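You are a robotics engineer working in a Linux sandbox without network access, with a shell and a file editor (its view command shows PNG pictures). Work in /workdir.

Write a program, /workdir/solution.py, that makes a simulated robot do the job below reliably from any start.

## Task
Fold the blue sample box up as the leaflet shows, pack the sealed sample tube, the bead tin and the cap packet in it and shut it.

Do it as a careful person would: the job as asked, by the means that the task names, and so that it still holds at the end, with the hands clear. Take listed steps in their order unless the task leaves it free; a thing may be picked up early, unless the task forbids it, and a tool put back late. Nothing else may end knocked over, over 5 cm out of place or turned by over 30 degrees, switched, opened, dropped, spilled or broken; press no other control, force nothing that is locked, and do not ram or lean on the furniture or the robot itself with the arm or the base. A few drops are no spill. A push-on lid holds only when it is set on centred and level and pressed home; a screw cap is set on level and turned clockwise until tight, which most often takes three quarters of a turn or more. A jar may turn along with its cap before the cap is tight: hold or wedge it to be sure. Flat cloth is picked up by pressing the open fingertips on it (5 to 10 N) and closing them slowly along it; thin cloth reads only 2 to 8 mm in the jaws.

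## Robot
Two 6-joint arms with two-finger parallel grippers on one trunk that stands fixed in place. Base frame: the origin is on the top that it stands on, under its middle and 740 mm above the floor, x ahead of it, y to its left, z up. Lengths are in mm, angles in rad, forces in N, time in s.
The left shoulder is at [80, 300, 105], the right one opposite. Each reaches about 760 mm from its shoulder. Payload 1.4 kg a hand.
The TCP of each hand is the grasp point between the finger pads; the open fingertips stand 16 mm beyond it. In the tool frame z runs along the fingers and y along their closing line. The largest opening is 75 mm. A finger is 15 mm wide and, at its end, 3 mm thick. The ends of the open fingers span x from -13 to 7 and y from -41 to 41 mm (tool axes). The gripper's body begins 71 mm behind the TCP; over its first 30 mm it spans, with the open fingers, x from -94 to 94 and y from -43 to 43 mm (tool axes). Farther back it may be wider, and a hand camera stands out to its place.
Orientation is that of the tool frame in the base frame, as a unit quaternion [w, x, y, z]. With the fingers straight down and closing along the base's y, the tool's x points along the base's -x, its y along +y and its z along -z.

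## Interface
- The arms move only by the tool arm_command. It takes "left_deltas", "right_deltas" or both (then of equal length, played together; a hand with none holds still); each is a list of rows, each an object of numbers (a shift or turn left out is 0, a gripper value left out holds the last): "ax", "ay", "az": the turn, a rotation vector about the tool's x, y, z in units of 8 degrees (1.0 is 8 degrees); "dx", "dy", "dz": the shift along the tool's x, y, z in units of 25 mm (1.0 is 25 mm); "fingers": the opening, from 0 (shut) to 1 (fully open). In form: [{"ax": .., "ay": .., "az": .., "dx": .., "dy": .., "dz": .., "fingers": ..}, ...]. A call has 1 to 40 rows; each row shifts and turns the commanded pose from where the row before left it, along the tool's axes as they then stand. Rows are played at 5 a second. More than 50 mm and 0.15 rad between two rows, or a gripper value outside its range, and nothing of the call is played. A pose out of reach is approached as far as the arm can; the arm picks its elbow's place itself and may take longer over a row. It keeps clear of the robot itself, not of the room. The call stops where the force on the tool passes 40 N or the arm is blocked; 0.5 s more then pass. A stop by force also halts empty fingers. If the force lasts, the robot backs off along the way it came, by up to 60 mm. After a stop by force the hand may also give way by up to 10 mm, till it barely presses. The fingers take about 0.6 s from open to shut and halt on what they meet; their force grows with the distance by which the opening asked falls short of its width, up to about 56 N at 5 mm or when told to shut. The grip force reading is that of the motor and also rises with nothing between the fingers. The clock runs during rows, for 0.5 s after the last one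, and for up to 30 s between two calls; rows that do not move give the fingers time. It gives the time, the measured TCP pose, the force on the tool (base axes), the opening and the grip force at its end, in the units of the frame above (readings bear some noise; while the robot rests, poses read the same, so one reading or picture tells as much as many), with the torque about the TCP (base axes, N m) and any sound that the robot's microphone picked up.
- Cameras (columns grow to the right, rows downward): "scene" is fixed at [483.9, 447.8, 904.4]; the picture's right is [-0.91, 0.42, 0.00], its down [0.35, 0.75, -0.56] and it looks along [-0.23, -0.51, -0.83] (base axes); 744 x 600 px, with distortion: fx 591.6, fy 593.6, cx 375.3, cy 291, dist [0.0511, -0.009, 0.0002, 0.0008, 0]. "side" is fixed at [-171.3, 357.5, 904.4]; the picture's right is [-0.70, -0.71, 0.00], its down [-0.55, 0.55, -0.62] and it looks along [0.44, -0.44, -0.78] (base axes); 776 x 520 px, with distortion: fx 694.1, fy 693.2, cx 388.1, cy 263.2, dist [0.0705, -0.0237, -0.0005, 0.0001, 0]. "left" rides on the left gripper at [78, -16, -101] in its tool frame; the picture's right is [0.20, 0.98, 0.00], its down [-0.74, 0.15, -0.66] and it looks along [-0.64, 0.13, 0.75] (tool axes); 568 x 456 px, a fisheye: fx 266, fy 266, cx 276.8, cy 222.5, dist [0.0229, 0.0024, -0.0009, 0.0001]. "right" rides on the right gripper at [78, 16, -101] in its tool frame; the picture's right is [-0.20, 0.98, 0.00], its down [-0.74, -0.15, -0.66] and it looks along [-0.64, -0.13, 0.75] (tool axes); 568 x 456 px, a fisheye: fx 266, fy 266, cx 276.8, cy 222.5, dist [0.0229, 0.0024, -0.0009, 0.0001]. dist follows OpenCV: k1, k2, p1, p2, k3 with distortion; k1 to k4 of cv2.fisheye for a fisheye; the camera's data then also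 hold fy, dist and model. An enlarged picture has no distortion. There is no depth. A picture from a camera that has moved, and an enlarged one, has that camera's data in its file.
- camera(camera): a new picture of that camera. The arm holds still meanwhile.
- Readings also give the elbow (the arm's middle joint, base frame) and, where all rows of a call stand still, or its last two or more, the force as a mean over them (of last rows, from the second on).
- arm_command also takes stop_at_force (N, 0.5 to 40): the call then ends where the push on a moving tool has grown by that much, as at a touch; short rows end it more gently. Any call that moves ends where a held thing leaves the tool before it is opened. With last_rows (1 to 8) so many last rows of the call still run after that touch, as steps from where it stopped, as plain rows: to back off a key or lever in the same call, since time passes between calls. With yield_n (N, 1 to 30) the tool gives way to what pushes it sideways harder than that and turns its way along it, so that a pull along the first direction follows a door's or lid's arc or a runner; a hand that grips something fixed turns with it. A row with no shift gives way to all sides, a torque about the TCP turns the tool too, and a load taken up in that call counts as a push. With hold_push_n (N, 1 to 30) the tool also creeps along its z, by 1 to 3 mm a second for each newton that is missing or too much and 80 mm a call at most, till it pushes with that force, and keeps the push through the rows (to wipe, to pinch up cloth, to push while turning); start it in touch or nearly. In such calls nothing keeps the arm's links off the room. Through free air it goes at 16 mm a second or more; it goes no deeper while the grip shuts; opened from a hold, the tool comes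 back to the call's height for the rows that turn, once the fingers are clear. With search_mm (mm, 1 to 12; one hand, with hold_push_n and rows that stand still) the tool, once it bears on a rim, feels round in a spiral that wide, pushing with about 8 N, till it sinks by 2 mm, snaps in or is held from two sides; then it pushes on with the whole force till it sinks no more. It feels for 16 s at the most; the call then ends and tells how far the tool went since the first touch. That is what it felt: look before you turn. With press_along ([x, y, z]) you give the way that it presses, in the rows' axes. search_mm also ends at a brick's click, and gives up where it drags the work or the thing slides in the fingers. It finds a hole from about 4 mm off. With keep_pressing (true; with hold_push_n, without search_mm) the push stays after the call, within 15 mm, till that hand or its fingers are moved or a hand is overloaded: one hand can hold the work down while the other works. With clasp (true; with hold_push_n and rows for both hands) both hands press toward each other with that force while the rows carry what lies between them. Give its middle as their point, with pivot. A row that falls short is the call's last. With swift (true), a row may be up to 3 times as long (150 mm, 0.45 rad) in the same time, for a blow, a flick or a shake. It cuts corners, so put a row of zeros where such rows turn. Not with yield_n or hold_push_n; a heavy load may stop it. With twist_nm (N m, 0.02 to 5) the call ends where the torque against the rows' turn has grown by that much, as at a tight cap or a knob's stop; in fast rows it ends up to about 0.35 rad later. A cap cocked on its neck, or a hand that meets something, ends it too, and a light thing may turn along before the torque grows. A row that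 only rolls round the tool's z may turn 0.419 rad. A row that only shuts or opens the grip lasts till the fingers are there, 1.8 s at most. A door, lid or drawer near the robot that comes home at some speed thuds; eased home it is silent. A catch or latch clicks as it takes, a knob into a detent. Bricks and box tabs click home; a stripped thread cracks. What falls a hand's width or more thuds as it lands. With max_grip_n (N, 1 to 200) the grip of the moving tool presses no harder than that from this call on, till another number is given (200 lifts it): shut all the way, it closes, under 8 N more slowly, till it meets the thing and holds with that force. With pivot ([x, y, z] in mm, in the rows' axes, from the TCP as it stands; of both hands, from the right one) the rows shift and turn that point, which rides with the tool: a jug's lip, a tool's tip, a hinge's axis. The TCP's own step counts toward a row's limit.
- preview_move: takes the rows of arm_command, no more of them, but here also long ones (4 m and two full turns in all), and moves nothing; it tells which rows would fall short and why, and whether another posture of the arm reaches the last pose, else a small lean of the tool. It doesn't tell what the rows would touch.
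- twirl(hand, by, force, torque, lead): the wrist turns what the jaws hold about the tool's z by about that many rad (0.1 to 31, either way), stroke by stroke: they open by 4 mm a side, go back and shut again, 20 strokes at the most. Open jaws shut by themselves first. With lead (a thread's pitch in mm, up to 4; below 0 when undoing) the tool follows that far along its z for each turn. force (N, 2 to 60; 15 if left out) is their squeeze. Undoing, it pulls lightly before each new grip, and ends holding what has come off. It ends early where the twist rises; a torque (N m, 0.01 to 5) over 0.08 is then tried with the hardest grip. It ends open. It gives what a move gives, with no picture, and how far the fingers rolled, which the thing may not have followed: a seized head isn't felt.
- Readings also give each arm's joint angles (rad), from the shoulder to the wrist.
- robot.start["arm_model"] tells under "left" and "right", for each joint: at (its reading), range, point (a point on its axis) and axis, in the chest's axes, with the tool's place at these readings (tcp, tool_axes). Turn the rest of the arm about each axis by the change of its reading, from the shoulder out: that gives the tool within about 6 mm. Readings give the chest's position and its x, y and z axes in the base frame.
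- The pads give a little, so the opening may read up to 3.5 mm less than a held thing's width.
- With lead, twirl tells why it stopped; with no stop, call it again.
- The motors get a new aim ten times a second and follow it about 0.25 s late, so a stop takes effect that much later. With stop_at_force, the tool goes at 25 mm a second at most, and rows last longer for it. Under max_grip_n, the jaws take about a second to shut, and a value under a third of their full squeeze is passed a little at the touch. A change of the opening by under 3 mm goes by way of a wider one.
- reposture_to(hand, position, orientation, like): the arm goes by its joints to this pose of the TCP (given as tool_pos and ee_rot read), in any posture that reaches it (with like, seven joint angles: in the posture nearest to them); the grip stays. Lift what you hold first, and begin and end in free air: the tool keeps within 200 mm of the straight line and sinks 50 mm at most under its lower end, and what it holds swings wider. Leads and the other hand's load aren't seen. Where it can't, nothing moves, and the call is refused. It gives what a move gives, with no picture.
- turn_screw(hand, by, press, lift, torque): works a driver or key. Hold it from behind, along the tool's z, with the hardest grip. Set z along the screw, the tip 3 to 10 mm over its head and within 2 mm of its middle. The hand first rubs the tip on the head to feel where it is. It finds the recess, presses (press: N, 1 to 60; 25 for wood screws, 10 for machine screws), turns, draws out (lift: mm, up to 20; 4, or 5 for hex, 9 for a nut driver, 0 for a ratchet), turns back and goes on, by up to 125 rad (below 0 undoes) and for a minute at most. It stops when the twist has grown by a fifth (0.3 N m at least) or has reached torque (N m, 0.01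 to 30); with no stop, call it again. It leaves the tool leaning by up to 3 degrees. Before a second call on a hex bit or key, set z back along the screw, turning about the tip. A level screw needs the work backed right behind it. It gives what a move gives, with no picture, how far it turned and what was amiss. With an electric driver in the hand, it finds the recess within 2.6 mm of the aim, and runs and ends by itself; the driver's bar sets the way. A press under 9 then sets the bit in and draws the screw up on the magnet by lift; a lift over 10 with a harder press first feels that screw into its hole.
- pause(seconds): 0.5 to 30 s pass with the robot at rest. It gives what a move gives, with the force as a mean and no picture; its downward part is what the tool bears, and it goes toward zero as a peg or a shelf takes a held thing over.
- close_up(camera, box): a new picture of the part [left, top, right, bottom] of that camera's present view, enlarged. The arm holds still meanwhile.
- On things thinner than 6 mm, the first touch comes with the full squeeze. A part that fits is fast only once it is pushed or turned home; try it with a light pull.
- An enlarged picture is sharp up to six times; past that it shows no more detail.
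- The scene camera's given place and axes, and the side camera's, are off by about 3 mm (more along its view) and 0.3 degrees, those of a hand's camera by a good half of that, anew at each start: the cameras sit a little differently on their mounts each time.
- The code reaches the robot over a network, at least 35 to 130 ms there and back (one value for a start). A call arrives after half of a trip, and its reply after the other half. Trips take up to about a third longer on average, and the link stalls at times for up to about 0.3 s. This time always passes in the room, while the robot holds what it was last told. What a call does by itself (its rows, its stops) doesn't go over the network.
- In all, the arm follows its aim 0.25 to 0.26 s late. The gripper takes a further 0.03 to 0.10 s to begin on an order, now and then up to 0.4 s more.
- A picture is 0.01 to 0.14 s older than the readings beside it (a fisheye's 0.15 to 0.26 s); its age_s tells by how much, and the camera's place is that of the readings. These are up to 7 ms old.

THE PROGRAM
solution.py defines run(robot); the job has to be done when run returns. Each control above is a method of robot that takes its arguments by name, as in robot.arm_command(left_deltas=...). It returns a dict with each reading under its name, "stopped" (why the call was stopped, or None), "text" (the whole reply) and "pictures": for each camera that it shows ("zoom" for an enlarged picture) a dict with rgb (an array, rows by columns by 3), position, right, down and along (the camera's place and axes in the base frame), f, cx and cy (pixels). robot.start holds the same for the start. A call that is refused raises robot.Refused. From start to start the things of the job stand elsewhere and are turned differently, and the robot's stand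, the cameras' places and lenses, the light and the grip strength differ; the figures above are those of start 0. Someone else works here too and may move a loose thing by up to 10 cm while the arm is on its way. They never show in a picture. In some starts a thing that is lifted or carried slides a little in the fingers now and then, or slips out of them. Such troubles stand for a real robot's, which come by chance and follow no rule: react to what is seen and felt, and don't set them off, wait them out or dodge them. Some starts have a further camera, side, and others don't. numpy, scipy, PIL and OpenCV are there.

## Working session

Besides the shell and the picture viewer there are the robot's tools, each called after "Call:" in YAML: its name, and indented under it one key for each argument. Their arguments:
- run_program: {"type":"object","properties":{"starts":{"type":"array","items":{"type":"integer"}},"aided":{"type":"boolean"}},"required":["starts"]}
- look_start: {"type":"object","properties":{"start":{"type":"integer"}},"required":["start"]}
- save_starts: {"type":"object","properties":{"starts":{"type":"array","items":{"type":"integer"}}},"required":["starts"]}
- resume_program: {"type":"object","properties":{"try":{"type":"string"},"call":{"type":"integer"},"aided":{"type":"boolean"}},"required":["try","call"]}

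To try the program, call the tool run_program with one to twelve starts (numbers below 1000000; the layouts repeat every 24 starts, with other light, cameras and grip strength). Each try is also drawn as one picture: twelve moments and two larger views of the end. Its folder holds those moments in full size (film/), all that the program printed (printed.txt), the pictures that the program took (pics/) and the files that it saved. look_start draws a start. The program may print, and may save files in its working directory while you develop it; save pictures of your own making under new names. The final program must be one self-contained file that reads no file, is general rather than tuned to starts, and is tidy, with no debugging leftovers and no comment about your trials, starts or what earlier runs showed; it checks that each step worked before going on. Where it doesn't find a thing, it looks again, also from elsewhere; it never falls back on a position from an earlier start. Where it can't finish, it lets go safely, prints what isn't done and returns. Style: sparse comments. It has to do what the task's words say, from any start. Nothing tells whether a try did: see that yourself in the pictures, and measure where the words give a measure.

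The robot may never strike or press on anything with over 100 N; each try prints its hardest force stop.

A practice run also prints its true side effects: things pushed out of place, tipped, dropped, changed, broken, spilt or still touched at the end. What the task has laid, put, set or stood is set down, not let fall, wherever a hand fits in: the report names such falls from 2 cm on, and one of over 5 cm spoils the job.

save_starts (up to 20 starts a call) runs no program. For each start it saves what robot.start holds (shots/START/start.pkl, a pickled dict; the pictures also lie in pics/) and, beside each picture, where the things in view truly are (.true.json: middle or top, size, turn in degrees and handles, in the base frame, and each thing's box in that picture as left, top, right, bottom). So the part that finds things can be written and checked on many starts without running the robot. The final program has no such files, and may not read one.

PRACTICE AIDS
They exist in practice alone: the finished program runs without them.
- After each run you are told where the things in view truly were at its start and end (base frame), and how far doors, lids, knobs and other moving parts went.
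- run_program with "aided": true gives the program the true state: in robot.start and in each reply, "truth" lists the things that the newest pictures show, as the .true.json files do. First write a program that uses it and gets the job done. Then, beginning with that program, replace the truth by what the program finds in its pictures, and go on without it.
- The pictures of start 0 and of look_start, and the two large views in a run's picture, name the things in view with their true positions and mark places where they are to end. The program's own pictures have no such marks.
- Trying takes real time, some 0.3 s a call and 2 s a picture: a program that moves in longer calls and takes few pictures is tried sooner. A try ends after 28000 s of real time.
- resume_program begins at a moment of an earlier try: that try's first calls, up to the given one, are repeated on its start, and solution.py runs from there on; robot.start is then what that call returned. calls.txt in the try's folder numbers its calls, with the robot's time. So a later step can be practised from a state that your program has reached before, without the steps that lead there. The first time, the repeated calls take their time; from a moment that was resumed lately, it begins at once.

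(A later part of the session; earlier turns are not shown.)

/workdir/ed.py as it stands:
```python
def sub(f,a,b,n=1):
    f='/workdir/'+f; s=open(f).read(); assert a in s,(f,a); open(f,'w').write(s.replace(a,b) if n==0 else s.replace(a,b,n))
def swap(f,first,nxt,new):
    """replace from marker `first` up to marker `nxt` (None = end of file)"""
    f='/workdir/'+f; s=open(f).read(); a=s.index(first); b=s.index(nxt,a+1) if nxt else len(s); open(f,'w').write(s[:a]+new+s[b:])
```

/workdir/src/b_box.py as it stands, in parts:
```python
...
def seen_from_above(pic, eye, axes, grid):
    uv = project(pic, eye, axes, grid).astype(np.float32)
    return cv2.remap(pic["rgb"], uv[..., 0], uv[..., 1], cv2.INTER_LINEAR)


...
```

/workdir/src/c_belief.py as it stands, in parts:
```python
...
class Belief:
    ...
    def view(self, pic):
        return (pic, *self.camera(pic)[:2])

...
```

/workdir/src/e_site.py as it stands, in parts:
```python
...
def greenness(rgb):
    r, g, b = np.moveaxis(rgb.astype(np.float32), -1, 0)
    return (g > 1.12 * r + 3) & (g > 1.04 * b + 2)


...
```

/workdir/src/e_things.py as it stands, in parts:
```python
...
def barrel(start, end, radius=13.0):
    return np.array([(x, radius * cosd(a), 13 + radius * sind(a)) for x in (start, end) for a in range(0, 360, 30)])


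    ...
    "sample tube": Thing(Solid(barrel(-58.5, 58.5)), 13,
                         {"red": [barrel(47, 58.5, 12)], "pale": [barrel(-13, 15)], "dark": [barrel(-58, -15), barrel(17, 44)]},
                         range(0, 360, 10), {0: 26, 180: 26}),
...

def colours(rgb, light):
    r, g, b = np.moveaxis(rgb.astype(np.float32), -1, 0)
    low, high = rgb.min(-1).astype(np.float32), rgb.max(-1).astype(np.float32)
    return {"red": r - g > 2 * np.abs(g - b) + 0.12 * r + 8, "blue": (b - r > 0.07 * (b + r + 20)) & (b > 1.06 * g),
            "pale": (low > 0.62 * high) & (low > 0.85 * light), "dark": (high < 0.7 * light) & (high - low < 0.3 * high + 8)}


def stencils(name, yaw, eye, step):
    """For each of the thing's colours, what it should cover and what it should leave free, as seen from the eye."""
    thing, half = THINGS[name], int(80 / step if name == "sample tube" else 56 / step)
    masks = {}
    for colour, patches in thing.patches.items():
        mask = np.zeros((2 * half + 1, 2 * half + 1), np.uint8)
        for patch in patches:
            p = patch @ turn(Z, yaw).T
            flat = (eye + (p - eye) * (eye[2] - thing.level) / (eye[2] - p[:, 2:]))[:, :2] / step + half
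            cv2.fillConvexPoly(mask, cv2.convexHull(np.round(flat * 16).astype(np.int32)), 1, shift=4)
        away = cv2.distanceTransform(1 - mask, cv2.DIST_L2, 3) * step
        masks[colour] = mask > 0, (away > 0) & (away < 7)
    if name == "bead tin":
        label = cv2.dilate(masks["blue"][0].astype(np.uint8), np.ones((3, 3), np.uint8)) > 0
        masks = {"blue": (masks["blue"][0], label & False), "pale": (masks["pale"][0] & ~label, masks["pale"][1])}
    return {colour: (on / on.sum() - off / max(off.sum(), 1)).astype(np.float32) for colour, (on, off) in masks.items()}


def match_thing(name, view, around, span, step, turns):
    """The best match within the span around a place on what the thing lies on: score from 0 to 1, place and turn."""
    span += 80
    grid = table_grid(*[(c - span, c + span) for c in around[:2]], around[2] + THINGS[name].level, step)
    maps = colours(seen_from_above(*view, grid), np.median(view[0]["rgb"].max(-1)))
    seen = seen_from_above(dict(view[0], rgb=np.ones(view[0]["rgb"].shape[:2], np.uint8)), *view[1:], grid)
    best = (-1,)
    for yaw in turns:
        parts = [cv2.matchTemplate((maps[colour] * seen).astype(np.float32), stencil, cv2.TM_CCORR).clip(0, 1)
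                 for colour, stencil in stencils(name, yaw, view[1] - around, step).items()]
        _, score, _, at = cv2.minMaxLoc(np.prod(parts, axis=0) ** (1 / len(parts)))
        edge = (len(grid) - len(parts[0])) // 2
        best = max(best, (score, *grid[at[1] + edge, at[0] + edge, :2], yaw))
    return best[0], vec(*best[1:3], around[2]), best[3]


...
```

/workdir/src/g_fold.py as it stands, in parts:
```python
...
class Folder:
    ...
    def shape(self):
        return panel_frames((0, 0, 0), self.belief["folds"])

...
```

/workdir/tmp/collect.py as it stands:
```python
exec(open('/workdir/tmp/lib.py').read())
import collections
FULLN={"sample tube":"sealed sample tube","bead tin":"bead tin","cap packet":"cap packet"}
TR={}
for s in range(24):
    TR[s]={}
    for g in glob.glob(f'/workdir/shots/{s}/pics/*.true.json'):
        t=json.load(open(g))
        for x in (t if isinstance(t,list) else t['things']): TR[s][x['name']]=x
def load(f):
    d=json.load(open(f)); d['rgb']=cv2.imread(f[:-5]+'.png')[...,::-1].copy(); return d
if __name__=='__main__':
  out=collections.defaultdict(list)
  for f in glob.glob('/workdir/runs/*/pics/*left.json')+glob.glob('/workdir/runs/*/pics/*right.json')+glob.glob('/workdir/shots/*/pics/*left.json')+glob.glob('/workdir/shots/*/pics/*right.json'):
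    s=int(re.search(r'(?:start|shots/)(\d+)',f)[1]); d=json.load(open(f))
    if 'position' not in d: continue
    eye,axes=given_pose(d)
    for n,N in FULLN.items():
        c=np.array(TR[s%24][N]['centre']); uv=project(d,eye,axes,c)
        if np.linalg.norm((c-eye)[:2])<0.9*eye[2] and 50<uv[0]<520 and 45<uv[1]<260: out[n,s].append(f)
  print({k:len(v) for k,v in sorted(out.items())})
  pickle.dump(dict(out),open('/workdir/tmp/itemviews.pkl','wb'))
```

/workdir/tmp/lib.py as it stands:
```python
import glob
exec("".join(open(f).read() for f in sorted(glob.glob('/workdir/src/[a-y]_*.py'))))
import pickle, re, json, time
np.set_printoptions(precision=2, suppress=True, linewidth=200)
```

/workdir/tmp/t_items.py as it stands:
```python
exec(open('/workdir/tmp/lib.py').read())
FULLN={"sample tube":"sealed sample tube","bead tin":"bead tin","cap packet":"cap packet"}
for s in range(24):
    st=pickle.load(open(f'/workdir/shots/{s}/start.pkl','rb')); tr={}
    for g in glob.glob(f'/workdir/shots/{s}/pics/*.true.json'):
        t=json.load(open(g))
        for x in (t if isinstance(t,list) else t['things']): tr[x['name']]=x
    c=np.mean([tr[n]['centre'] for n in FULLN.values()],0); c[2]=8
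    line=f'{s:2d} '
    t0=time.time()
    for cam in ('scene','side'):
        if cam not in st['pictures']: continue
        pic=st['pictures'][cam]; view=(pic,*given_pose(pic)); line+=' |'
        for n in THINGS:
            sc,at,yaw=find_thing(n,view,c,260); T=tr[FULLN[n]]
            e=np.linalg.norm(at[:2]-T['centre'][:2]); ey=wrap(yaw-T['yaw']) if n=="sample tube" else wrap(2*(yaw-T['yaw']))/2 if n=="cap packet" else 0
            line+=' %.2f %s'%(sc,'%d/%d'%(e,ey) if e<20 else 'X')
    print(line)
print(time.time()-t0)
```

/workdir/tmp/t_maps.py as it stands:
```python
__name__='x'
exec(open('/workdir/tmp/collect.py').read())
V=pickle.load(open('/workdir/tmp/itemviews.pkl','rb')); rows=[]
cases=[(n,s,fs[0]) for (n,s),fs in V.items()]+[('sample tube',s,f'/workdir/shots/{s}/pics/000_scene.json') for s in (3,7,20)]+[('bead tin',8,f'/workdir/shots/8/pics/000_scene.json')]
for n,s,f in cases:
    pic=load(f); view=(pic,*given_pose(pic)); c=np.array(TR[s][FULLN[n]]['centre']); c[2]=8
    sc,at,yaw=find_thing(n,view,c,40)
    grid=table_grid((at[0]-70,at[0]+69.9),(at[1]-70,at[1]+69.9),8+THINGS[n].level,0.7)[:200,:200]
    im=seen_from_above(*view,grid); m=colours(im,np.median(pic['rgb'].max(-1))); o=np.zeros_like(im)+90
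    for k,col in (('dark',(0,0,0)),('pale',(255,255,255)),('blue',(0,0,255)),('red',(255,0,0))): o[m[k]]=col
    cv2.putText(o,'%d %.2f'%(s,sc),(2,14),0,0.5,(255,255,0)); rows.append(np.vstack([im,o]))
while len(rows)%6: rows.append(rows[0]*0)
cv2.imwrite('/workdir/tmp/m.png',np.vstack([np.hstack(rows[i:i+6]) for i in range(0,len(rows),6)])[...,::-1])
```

View /workdir/tmp/m.png

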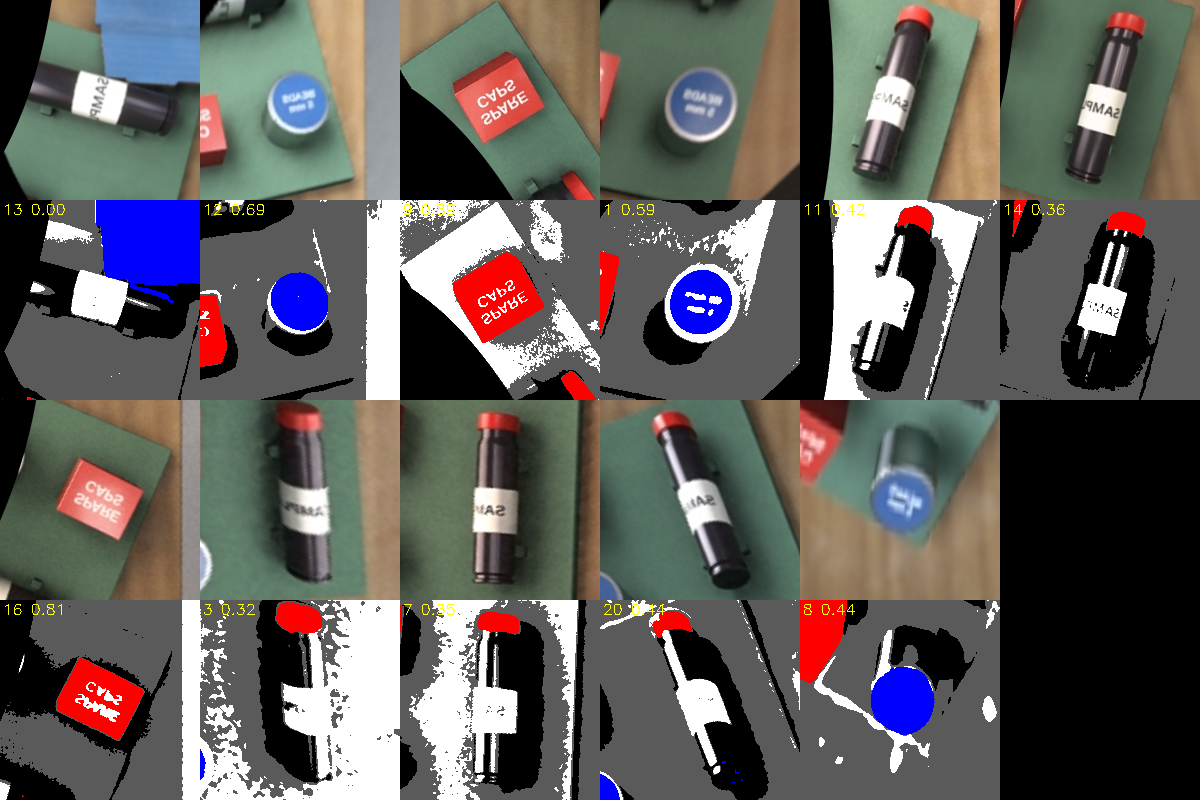

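```bash
cd /workdir && python3 - <<'E'
from ed import *
swap('src/e_things.py','def colours','def stencils','''def colours(rgb):
    r, g, b = np.moveaxis(rgb.astype(np.float32), -1, 0)
    low, high = rgb.min(-1).astype(np.float32), rgb.max(-1).astype(np.float32)
    light = np.median(low[high > 0]) if high.any() else 0
    grey = ~greenness(rgb) & (high - low < 0.3 * high + 8) & (high > 0)
    return {"red": r - g > 2 * np.abs(g - b) + 0.12 * r + 8, "blue": (b - r > 0.07 * (b + r + 20)) & (b > 1.06 * g),
            "pale": (low > 1.3 * light) & ~greenness(rgb), "dark": grey & (low < 1.6 * light) & (g < r + 5)}


''')
sub('src/e_things.py','''    maps = colours(seen_from_above(*view, grid), np.median(view[0]["rgb"].max(-1)))
    seen = seen_from_above(dict(view[0], rgb=np.ones(view[0]["rgb"].shape[:2], np.uint8)), *view[1:], grid)
''','''    maps = colours(seen_from_above(*view, grid))
''')
sub('src/e_things.py','(maps[colour] * seen).astype','maps[colour].astype')
sub('src/e_things.py','"pale": [barrel(-13, 15)], "dark": [barrel(-58, -15), barrel(17, 44)]','"pale": [barrel(-23, 7)], "dark": [barrel(-58, -25), barrel(9, 45)]')
sub('src/e_things.py','''        masks = {"blue": (masks["blue"][0], label & False), "pale": (masks["pale"][0] & ~label, masks["pale"][1])}
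''','''        rim = masks["pale"][0] & ~label
        masks = {"blue": (masks["blue"][0], rim & False), "pale": (rim, masks["pale"][1])}
''')
sub('tmp/t_maps.py',"m=colours(im,np.median(pic['rgb'].max(-1)))","m=colours(im)")
E
python3 tmp/t_maps.py; python3 tmp/t_items.py
```

```text
 0  | 0.23 X 0.27 12/0 0.84 11/-1 | 0.44 8/-1 0.90 6/0 0.83 7/-1
 1  | 0.57 9/2 0.96 7/0 0.92 6/0 | 0.71 3/-2 0.54 X 0.82 4/-6
 2  | 0.61 X 0.47 17/0 0.85 18/-1 | 0.68 4/-1 0.45 3/0 0.38 4/-5
 3  | 0.68 11/0 0.91 8/0 0.81 6/2 | 0.61 7/-2 0.91 5/0 0.82 3/0
 4  | 0.47 6/-1 0.36 X 0.09 X | 0.66 3/1 0.57 5/0 0.85 1/9
 5  | 0.23 X 0.49 X 0.92 X | 0.52 17/1 0.42 9/0 0.52 X
 6  | 0.77 10/-3 0.66 6/0 0.85 7/1 | 0.67 13/1 0.53 11/0 0.33 12/19
 7  | 0.74 9/0 0.83 11/0 0.90 10/2 | 0.61 1/2 0.44 2/0 0.88 2/4
 8  | 0.68 2/0 0.49 3/0 0.94 1/-2 | 0.55 4/2 0.41 X 0.93 6/-2
 9  | 0.77 16/1 0.93 17/0 0.49 17/1 | 0.56 0/1 0.60 0/0 0.05 X
10  | 0.71 15/-1 0.51 15/0 0.93 14/1 | 0.76 3/-1 0.38 4/0 0.94 4/1
11  | 0.45 11/14 0.57 5/0 0.84 5/0 | 0.00 X 0.76 5/0 0.00 X
12  | 0.49 3/-4 0.86 4/0 0.29 X | 0.67 10/-2 0.87 8/0 0.81 13/16
13  | 0.14 X 0.54 6/0 0.54 4/10 | 0.72 19/2 0.52 X 0.66 13/84
14  | 0.30 X 0.96 7/0 0.60 9/-86 | 0.63 8/0 0.90 5/0 0.85 5/-2
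15  | 0.27 X 0.95 5/0 0.75 7/-5 | 0.53 9/1 0.77 7/0 0.69 12/-9
16  | 0.70 11/1 0.86 11/0 0.93 11/1 | 0.70 X 0.47 7/0 0.83 X
17  | 0.66 4/1 0.89 1/0 0.80 3/5 | 0.00 X 0.51 7/0 0.00 X
18  | 0.87 5/1 0.44 5/0 0.60 7/-1 | 0.67 10/-1 0.55 8/0 0.92 8/-1
19  | 0.69 3/-1 0.70 3/0 0.93 3/1 | 0.29 9/7 0.55 X 0.84 9/1
20  | 0.55 6/1 0.70 5/0 0.93 5/-1 | 0.38 9/1 0.33 X 0.47 15/-35
21  | 0.09 X 0.28 X 0.20 X | 0.59 8/1 0.61 4/0 0.93 6/-3
22  | 0.74 4/-1 0.91 6/0 0.86 6/3 | 0.24 X 0.86 5/0 0.66 5/7
23  | 0.39 15/6 0.39 X 0.44 10/38 | 0.64 6/0 0.24 3/0 0.94 5/0
1.0468215942382812
```

View /workdir/tmp/m.png

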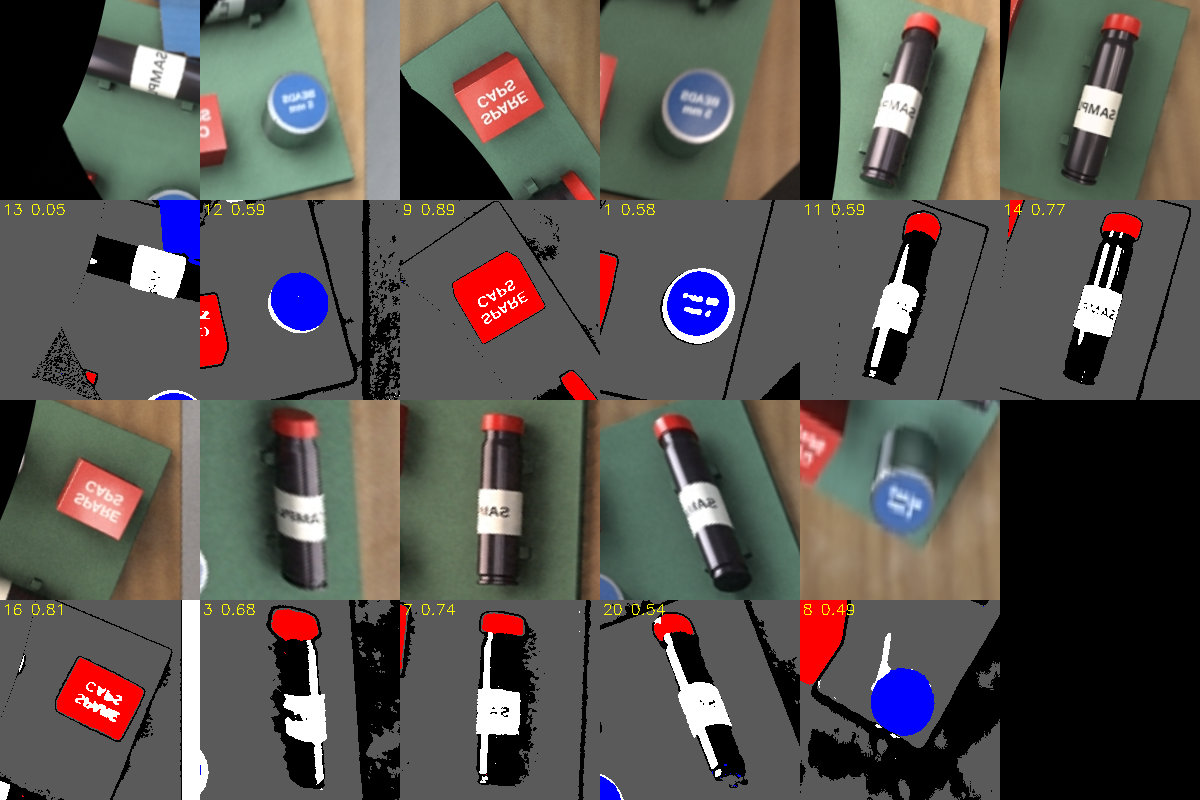

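```bash
cd /workdir && wc -l src/*.py dev.py && cat src/a_kin.py src/b_box.py
```

```text
  198 src/a_kin.py
  153 src/b_box.py
  254 src/c_belief.py
  161 src/d_rig.py
   44 src/e_site.py
   78 src/e_things.py
  196 src/f_strokes.py
  415 src/g_fold.py
  118 dev.py
 1617 total
"""Folds the blue sample box, packs the tube, the tin and the packet, and shuts it."""
import re
from contextlib import suppress
from typing import NamedTuple

import cv2
import numpy as np
from scipy.ndimage import map_coordinates
from scipy.spatial import ConvexHull
from scipy.spatial.transform import Rotation

X, Y, Z = np.eye(3)
DOWN = np.diag([-1.0, 1.0, -1.0])


class Trouble(Exception):
    """A step that could not be done."""


def vec(*v):
    return np.array(v, float)


def unit(v):
    return v / np.linalg.norm(v, axis=-1, keepdims=True)


def exp(w):
    return cv2.Rodrigues(np.asarray(w, float))[0]


def log(R):
    return Rotation.from_matrix(R).as_rotvec()


def turn(axis, degrees):
    return exp(axis * np.radians(degrees))


def from_quat(q):
    return Rotation.from_quat([q[1], q[2], q[3], q[0]]).as_matrix()


def wrap(degrees):
    return (degrees + 180) % 360 - 180


def sind(a):
    return np.sin(np.radians(a))


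def cosd(a):
    return np.cos(np.radians(a))


# ---------------------------------------------------------------- the arms

SIGN = {"left": 1, "right": -1}
FOOT = {hand: vec(60, 300 * s, 105) for hand, s in SIGN.items()}
KEEP_OUT = [(vec(73, 0, -109), 93), (vec(-31, 0, -75), 131), (vec(-28, 0, -251), 91)]
UPPER, FORE, BEND, WRIST = 264.0, 252.23, 0.2402, 74.0
WRIST_TO_TIP = vec(44.0, 0, 182.3)
TIP = 16.0
JOINT_LOW = vec(-2.583, -1.536, 0.035, -1.536, -1.536, -2.059)
JOINT_HIGH = vec(2.583, 2.059, 3.054, 1.536, 1.536, 2.059)
SAG = vec(0, 0.08, 0.05, 0.65, 0.5, 0)
GIVE = (1 / vec(220, 240, 240, 19, 16, 9) + np.radians(SAG)) / 1000
FULL = 75.0


class Pose(NamedTuple):
    """Place and axes of the fingertips, their opening, and the force and moment that they exert."""
    p: np.ndarray
    R: np.ndarray
    opening: float
    load: np.ndarray = np.zeros(6)

    def shifted(self, by):
        return self._replace(p=self.p + by)

    def opened(self, opening):
        return self._replace(opening=opening)

    def placed(self, R, t):
        return Pose(R @ self.p + t, R @ self.R, self.opening, np.r_[R @ self.load[:3], R @ self.load[3:]])

    def pushing(self, force, at=None):
        return self._replace(load=np.r_[force, np.cross((self.p if at is None else at) - self.p, force)])


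def chain(hand, q):
    """Joint points, joint axes, and the place and axes of the fingertips."""
    yaw = exp(Z * q[0])
    pitch = q[1:4].sum()
    points = [FOOT[hand], FOOT[hand] + 20 * yaw[:, 0]]
    for length, a in ((UPPER, q[1]), (FORE, q[1] + q[2] - BEND), (WRIST, pitch)):
        points.append(points[-1] + length * (yaw @ vec(np.sin(a), 0, np.cos(a))))
    wrist = yaw @ exp(Y * pitch)
    R = wrist @ exp(X * q[4]) @ exp(Z * q[5])
    axes = [Z, yaw[:, 1], yaw[:, 1], yaw[:, 1], wrist[:, 0], R[:, 2]]
    return np.array(points + points[-1:]), np.array(axes), points[-1] + R @ WRIST_TO_TIP, R


def joints_for(hand, p, R):
    """Joint angles for fingertip poses, and how far they are inside their limits."""
    w = p - R @ WRIST_TO_TIP - FOOT[hand]
    yaw = np.arctan2(w[..., 1], w[..., 0])
    c, s = np.cos(yaw)[..., None], np.sin(yaw)[..., None]
    ahead, across = c * R[..., 0, :] + s * R[..., 1, :], c * R[..., 1, :] - s * R[..., 0, :]
    pitch = np.arctan2(ahead[..., 2], R[..., 2, 2]) % (2 * np.pi)
    x, z = np.hypot(w[..., 0], w[..., 1]) - 20 - WRIST * np.sin(pitch), w[..., 2] - WRIST * np.cos(pitch)
    stretch = (x * x + z * z - UPPER ** 2 - FORE ** 2) / (2 * UPPER * FORE)
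    elbow = np.arccos(np.clip(stretch, -1, 1))
    lift = np.arctan2(x, z) - np.arctan2(FORE * np.sin(elbow), UPPER + FORE * np.cos(elbow))
    q = np.stack([yaw, lift, elbow + BEND, pitch - lift - elbow - BEND,
                  -np.arcsin(np.clip(across[..., 2], -1, 1)), np.arctan2(across[..., 0], across[..., 1])], -1)
    return q, np.minimum(np.minimum(q - JOINT_LOW, JOINT_HIGH - q).min(-1), 2 * (1 - stretch))


def ease(hand, p, R):
    """How comfortably fingertip poses are reached: inside the joints' limits, clear of the arm's foot and the mast."""
    q, margin = joints_for(hand, p, R)
    margin = np.minimum(margin, 1.35 + SIGN[hand] * q[..., 0])
    for middle, radius in KEEP_OUT:
        at = p + R @ middle
        x, y, z = np.moveaxis(at - FOOT[hand], -1, 0)
        nearest = np.minimum(np.sqrt(x * x + y * y + np.maximum(z, 0) ** 2) - 20, np.hypot(at[..., 0], at[..., 1]) - 25)
        margin = np.minimum(margin, (nearest - radius) / 200)
    return margin


def feasible(hand, pose):
    """The same place without a load, the axes turned as far as the joints' limits demand."""
    R = pose.R
    for _ in range(4):
        R = chain(hand, np.clip(joints_for(hand, pose.p, R)[0], JOINT_LOW + 0.08, JOINT_HIGH - 0.08))[3]
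    return Pose(pose.p, R, pose.opening)


def leaning(hand, pose):
    """The pose to command so that the soft joints exert the pose's load."""
    if not pose.load.any():
        return pose
    q = joints_for(hand, pose.p, pose.R)[0]
    points, axes, tip, _ = chain(hand, q)
    torque = (axes * (np.cross(tip - points, pose.load[:3]) + pose.load[3:])).sum(1)
    return Pose(*chain(hand, q + torque * GIVE)[2:], pose.opening)


def weight_torques(hand, q):
    points, axes, _, R = chain(hand, q)
    masses = ((1.47, points[1:3].mean(0), 2), (0.98, points[2:4].mean(0), 3),
              (0.87, points[4], 5), (0.6, points[4] + R @ vec(10, 0, 70), 6))
    torque = np.zeros(6)
    for kg, at, count in masses:
        d, a = at - points[:count], axes[:count]
        torque[:count] += 0.00981 * kg * (d[:, 0] * a[:, 1] - d[:, 1] * a[:, 0])
    return torque


class Solid:
    """A convex body, given by its corners."""

    def __init__(self, corners):
        hull = ConvexHull(corners)
        self.corners = np.asarray(corners, float)[hull.vertices]
        self.planes = np.unique(hull.equations.round(5), axis=0)

    def hides(self, eye, points, margin=0.0):
        a = self.planes[:, :3] @ eye + self.planes[:, 3] - margin
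        b = points @ self.planes[:, :3].T + self.planes[:, 3] - margin
        t = a / np.where(np.abs(a - b) < 1e-9, 1e-9, a - b)
        enter = np.where((a > 0) & (b <= 0), t, 0).max(1)
        leave = np.where((a <= 0) & (b > 0), t, 1).min(1)
        return (enter < leave) & ~((a > 0) & (b > 0)).any(1)

    def distance(self, points):
        return (points @ self.planes[:, :3].T + self.planes[:, 3]).max(1)


def block(x, y, z):
    return Solid([(a, b, c) for a in x for b in y for c in z])


def finger_slab(side, *levels):
    return Solid([(x, side * y, z) for z, back, thick in levels for x in (back, 6) for y in (0, thick)])


FINGER = {s: [finger_slab(s, (0, -5, 2), (-26, -30, 7.5)), finger_slab(s, (-26, -30, 7.5), (-50, -55, 19)),
              finger_slab(s, (-50, -55, 19), (-66, -94, 27), (-80, -94, 27))] for s in (1, -1)}
PALM = [block((-94, 6), (-47, 47), (-103, -80)), block((-94, -14), (-30, 30), (-210, -103))]
LENS = {h: block((62, 94), (-16 * s - 16, -16 * s + 16), (-133, -101)) for h, s in SIGN.items()}
UNDERSIDE = np.array([(x, y, max(x, -66)) for x in (0, -30, -60, -94) for y in (-40, 0, 40)] + [(78, 0, -101)], float)


def gripper_parts(hand, p, R, opening):
    parts = [(solid, p + R[:, 1] * s * opening / 2, R) for s in (1, -1) for solid in FINGER[s]]
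    return parts + [(solid, p, R) for solid in PALM + [LENS[hand]]]


# ---------------------------------------------------------------- the box
# Box frame: origin under the middle of the floor panel, y toward the lid. Panels are drawn flat.

CARD = 3.1


def mirrored(half):
    return half + [(-x, y) for x, y in half[::-1]]


def panel_table():
    table = {
        "floor": (None, None, None, mirrored([(81.5, 69), (81.5, -69)])),
        "front": ("floor", (0, -69), -X, mirrored([(81.5, -69), (82.3, -75), (82.3, -112.2)])),
        "rim": ("front", (0, -112.2), -X, mirrored([(78, -112.2), (78, -118.9)])),
        "inner": ("rim", (0, -118.9), -X, mirrored([(78, -118.9), (75, -159), (62, -159), (60, -162),
                                                     (29.5, -162), (27.5, -159)])),
        "back": ("floor", (0, 69), X, mirrored([(81, 112), (81, 69)])),
        "lid": ("back", (0, 112), X, mirrored([(77, 240), (77, 112)])),
        "flap": ("lid", (0, 240), X, mirrored([(60, 272.5), (71, 240)])),
    }
    for s, tag in ((1, "+"), (-1, "-")):
        for name, parent, pivot, axis, outline in (
                ("side", "floor", (81.5, 0), -Y * s, [(81.5, 65.7), (123.8, 65.7), (123.8, -65.7), (81.5, -65.7)]),
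                ("fore", "side" + tag, (0, -65.7), -X,
                 [(84, -65.7), (122, -65.7), (122, -101), (112, -121), (84, -121)]),
                ("hind", "side" + tag, (0, 65.7), X, [(84, 115.2), (112, 115.2), (122, 96), (122, 65.7), (84, 65.7)]),
                ("wing", "lid", (77, 0), -Y * s, [(77, 231.5), (111.3, 218), (111.3, 155), (103, 139.5),
                                                  (95, 127.5), (88, 120.5), (83, 118), (77, 117)])):
            table[name + tag] = (parent, (s * pivot[0], pivot[1]), axis, [(s * x, y) for x, y in outline[::s]])
    return table


PANELS = panel_table()
NAMES = list(PANELS)
HINGES = NAMES[1:]
SLABS = {n: Solid([(x, y, z) for x, y in PANELS[n][3] for z in (0, CARD)]) for n in NAMES}
SLOTS = [[(x - 18, -64.7), (x + 18, -64.7), (x + 18, -60), (x - 18, -60)] for x in (-44.5, 44.5)]


def carried_by(name):
    return [] if name == "floor" else carried_by(PANELS[name][0]) + [name]


CARRIES = np.array([[h in carried_by(n) for h in HINGES] for n in NAMES])


def cut_edges(step=3.5):
    """Points along the card's cut edges: panel number, flat place and outward direction."""
    found = []
    outlines = [(n, PANELS[n][3], 1) for n in NAMES] + [("floor", slot[::-1], -1) for slot in SLOTS]
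    for name, outline, way in outlines:
        for a, b in zip(outline, outline[1:] + outline[:1]):
            a, b = vec(*a, CARD / 2), vec(*b, CARD / 2)
            length = np.linalg.norm(b - a)
            if length < 7:
                continue
            out = way * np.cross(Z, (b - a) / length)
            for t in np.linspace(2.5, length - 2.5, max(2, int(length / step))):
                p = a + (b - a) * t / length
                if all(SLABS[n].distance((p + 0.8 * out)[None])[0] > 0 for n in NAMES if n != name):
                    found.append((NAMES.index(name), p, out))
    return tuple(np.array(column) for column in zip(*found))


EDGE_PANEL, EDGE_POINT, EDGE_OUT = cut_edges()


def panel_frames(place, angles):
    """For each panel the rotation and shift that take its flat drawing to the room."""
    frames = {"floor": (turn(Z, place[2]), vec(place[0], place[1], 0))}
    for name, angle in zip(HINGES, angles):
        parent, pivot, axis, _ = PANELS[name]
        R, t = frames[parent]
        pivot, F = vec(*pivot, CARD / 2), turn(axis, angle)
        frames[name] = R @ F, t + R @ (pivot - F @ pivot)
    return frames


def card_points(frames):
    R, t = (np.array(column)[EDGE_PANEL] for column in zip(*(frames[n] for n in NAMES)))
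    return np.einsum("nij,nj->ni", R, EDGE_POINT) + t


# ---------------------------------------------------------------- cameras

def project(pic, eye, axes, points):
    x, y, z = np.moveaxis((points - eye) @ axes, -1, 0)
    if pic.get("model") == "fisheye":
        r = np.hypot(x, y) + 1e-9
        t = np.arctan2(r, z)
        d = t * (1 + sum(k * t ** (2 * i + 2) for i, k in enumerate(pic["dist"]))) / r
        u, v = d * x, d * y
    else:
        z = np.maximum(z, 1.0)
        u, v = x / z, y / z
        if pic.get("model") == "radial":
            k1, k2, p1, p2, k3 = pic["dist"]
            r2 = np.minimum(u * u + v * v, 1.5)
            g = 1 + k1 * r2 + k2 * r2 ** 2 + k3 * r2 ** 3
            u, v = u * g + 2 * p1 * u * v + p2 * (r2 + 2 * u * u), v * g + p1 * (r2 + 2 * v * v) + 2 * p2 * u * v
    return np.stack([pic["f"] * u + pic["cx"], pic.get("fy", pic["f"]) * v + pic["cy"]], -1)


def given_pose(pic):
    U, _, V = np.linalg.svd(np.stack([pic["right"], pic["down"], pic["along"]], 1))
    return np.asarray(pic["position"], float), U @ V


def blueness(rgb):
    im = rgb.astype(np.float32)
    return im[..., 2] - im[..., 0]


def sample(image, uv, outside=np.nan):
    return map_coordinates(image, [uv[..., 1], uv[..., 0]], order=1, cval=outside)


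def table_grid(x, y, z, step):
    gx, gy = np.meshgrid(np.arange(*x, step), np.arange(*y, step))
    return np.stack([gx, gy, np.full(gx.shape, float(z))], -1)


def seen_from_above(pic, eye, axes, grid):
    uv = project(pic, eye, axes, grid).astype(np.float32)
    return cv2.remap(pic["rgb"], uv[..., 0], uv[..., 1], cv2.INTER_LINEAR)


def card_and_wood(rgb):
    r, g, b = np.moveaxis(rgb.astype(np.float32), -1, 0)
    tint = (b - r) / (b + r + 20)
    return (tint > 0.14) & (b > 1.08 * g), (tint < -0.08) & (r > g)


def find_blank(views):
    """Best place of the flat blank in pictures given as (picture, eye, axes); and its match from 0 to 1."""
    step, half = 4.0, 72
    grid = table_grid((-330, 700), (-680, 680), CARD, step)
    votes = np.zeros((2,) + grid.shape[:2], bool)
    for view in views:
        votes |= np.array(card_and_wood(seen_from_above(*view, grid)))
    field = (votes[0] * 1.0 - (votes[1] & ~votes[0]) * 1.5).astype(np.float32)
    best = (-np.inf,)
    for yaw in range(-180, 180, 3):
        shape = np.zeros((2 * half + 1, 2 * half + 1), np.uint8)
        for name in NAMES:
            outline = np.array(PANELS[name][3]) @ turn(Z, yaw)[:2, :2].T / step + half
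            cv2.fillPoly(shape, [np.round(outline * 16).astype(np.int32)], 1, shift=4)
        _, score, _, at = cv2.minMaxLoc(cv2.matchTemplate(field, shape.astype(np.float32), cv2.TM_CCORR))
        best = max(best, (score / shape.sum(), *grid[at[1] + half, at[0] + half, :2], yaw))
    return vec(*best[1:]), best[0]
```

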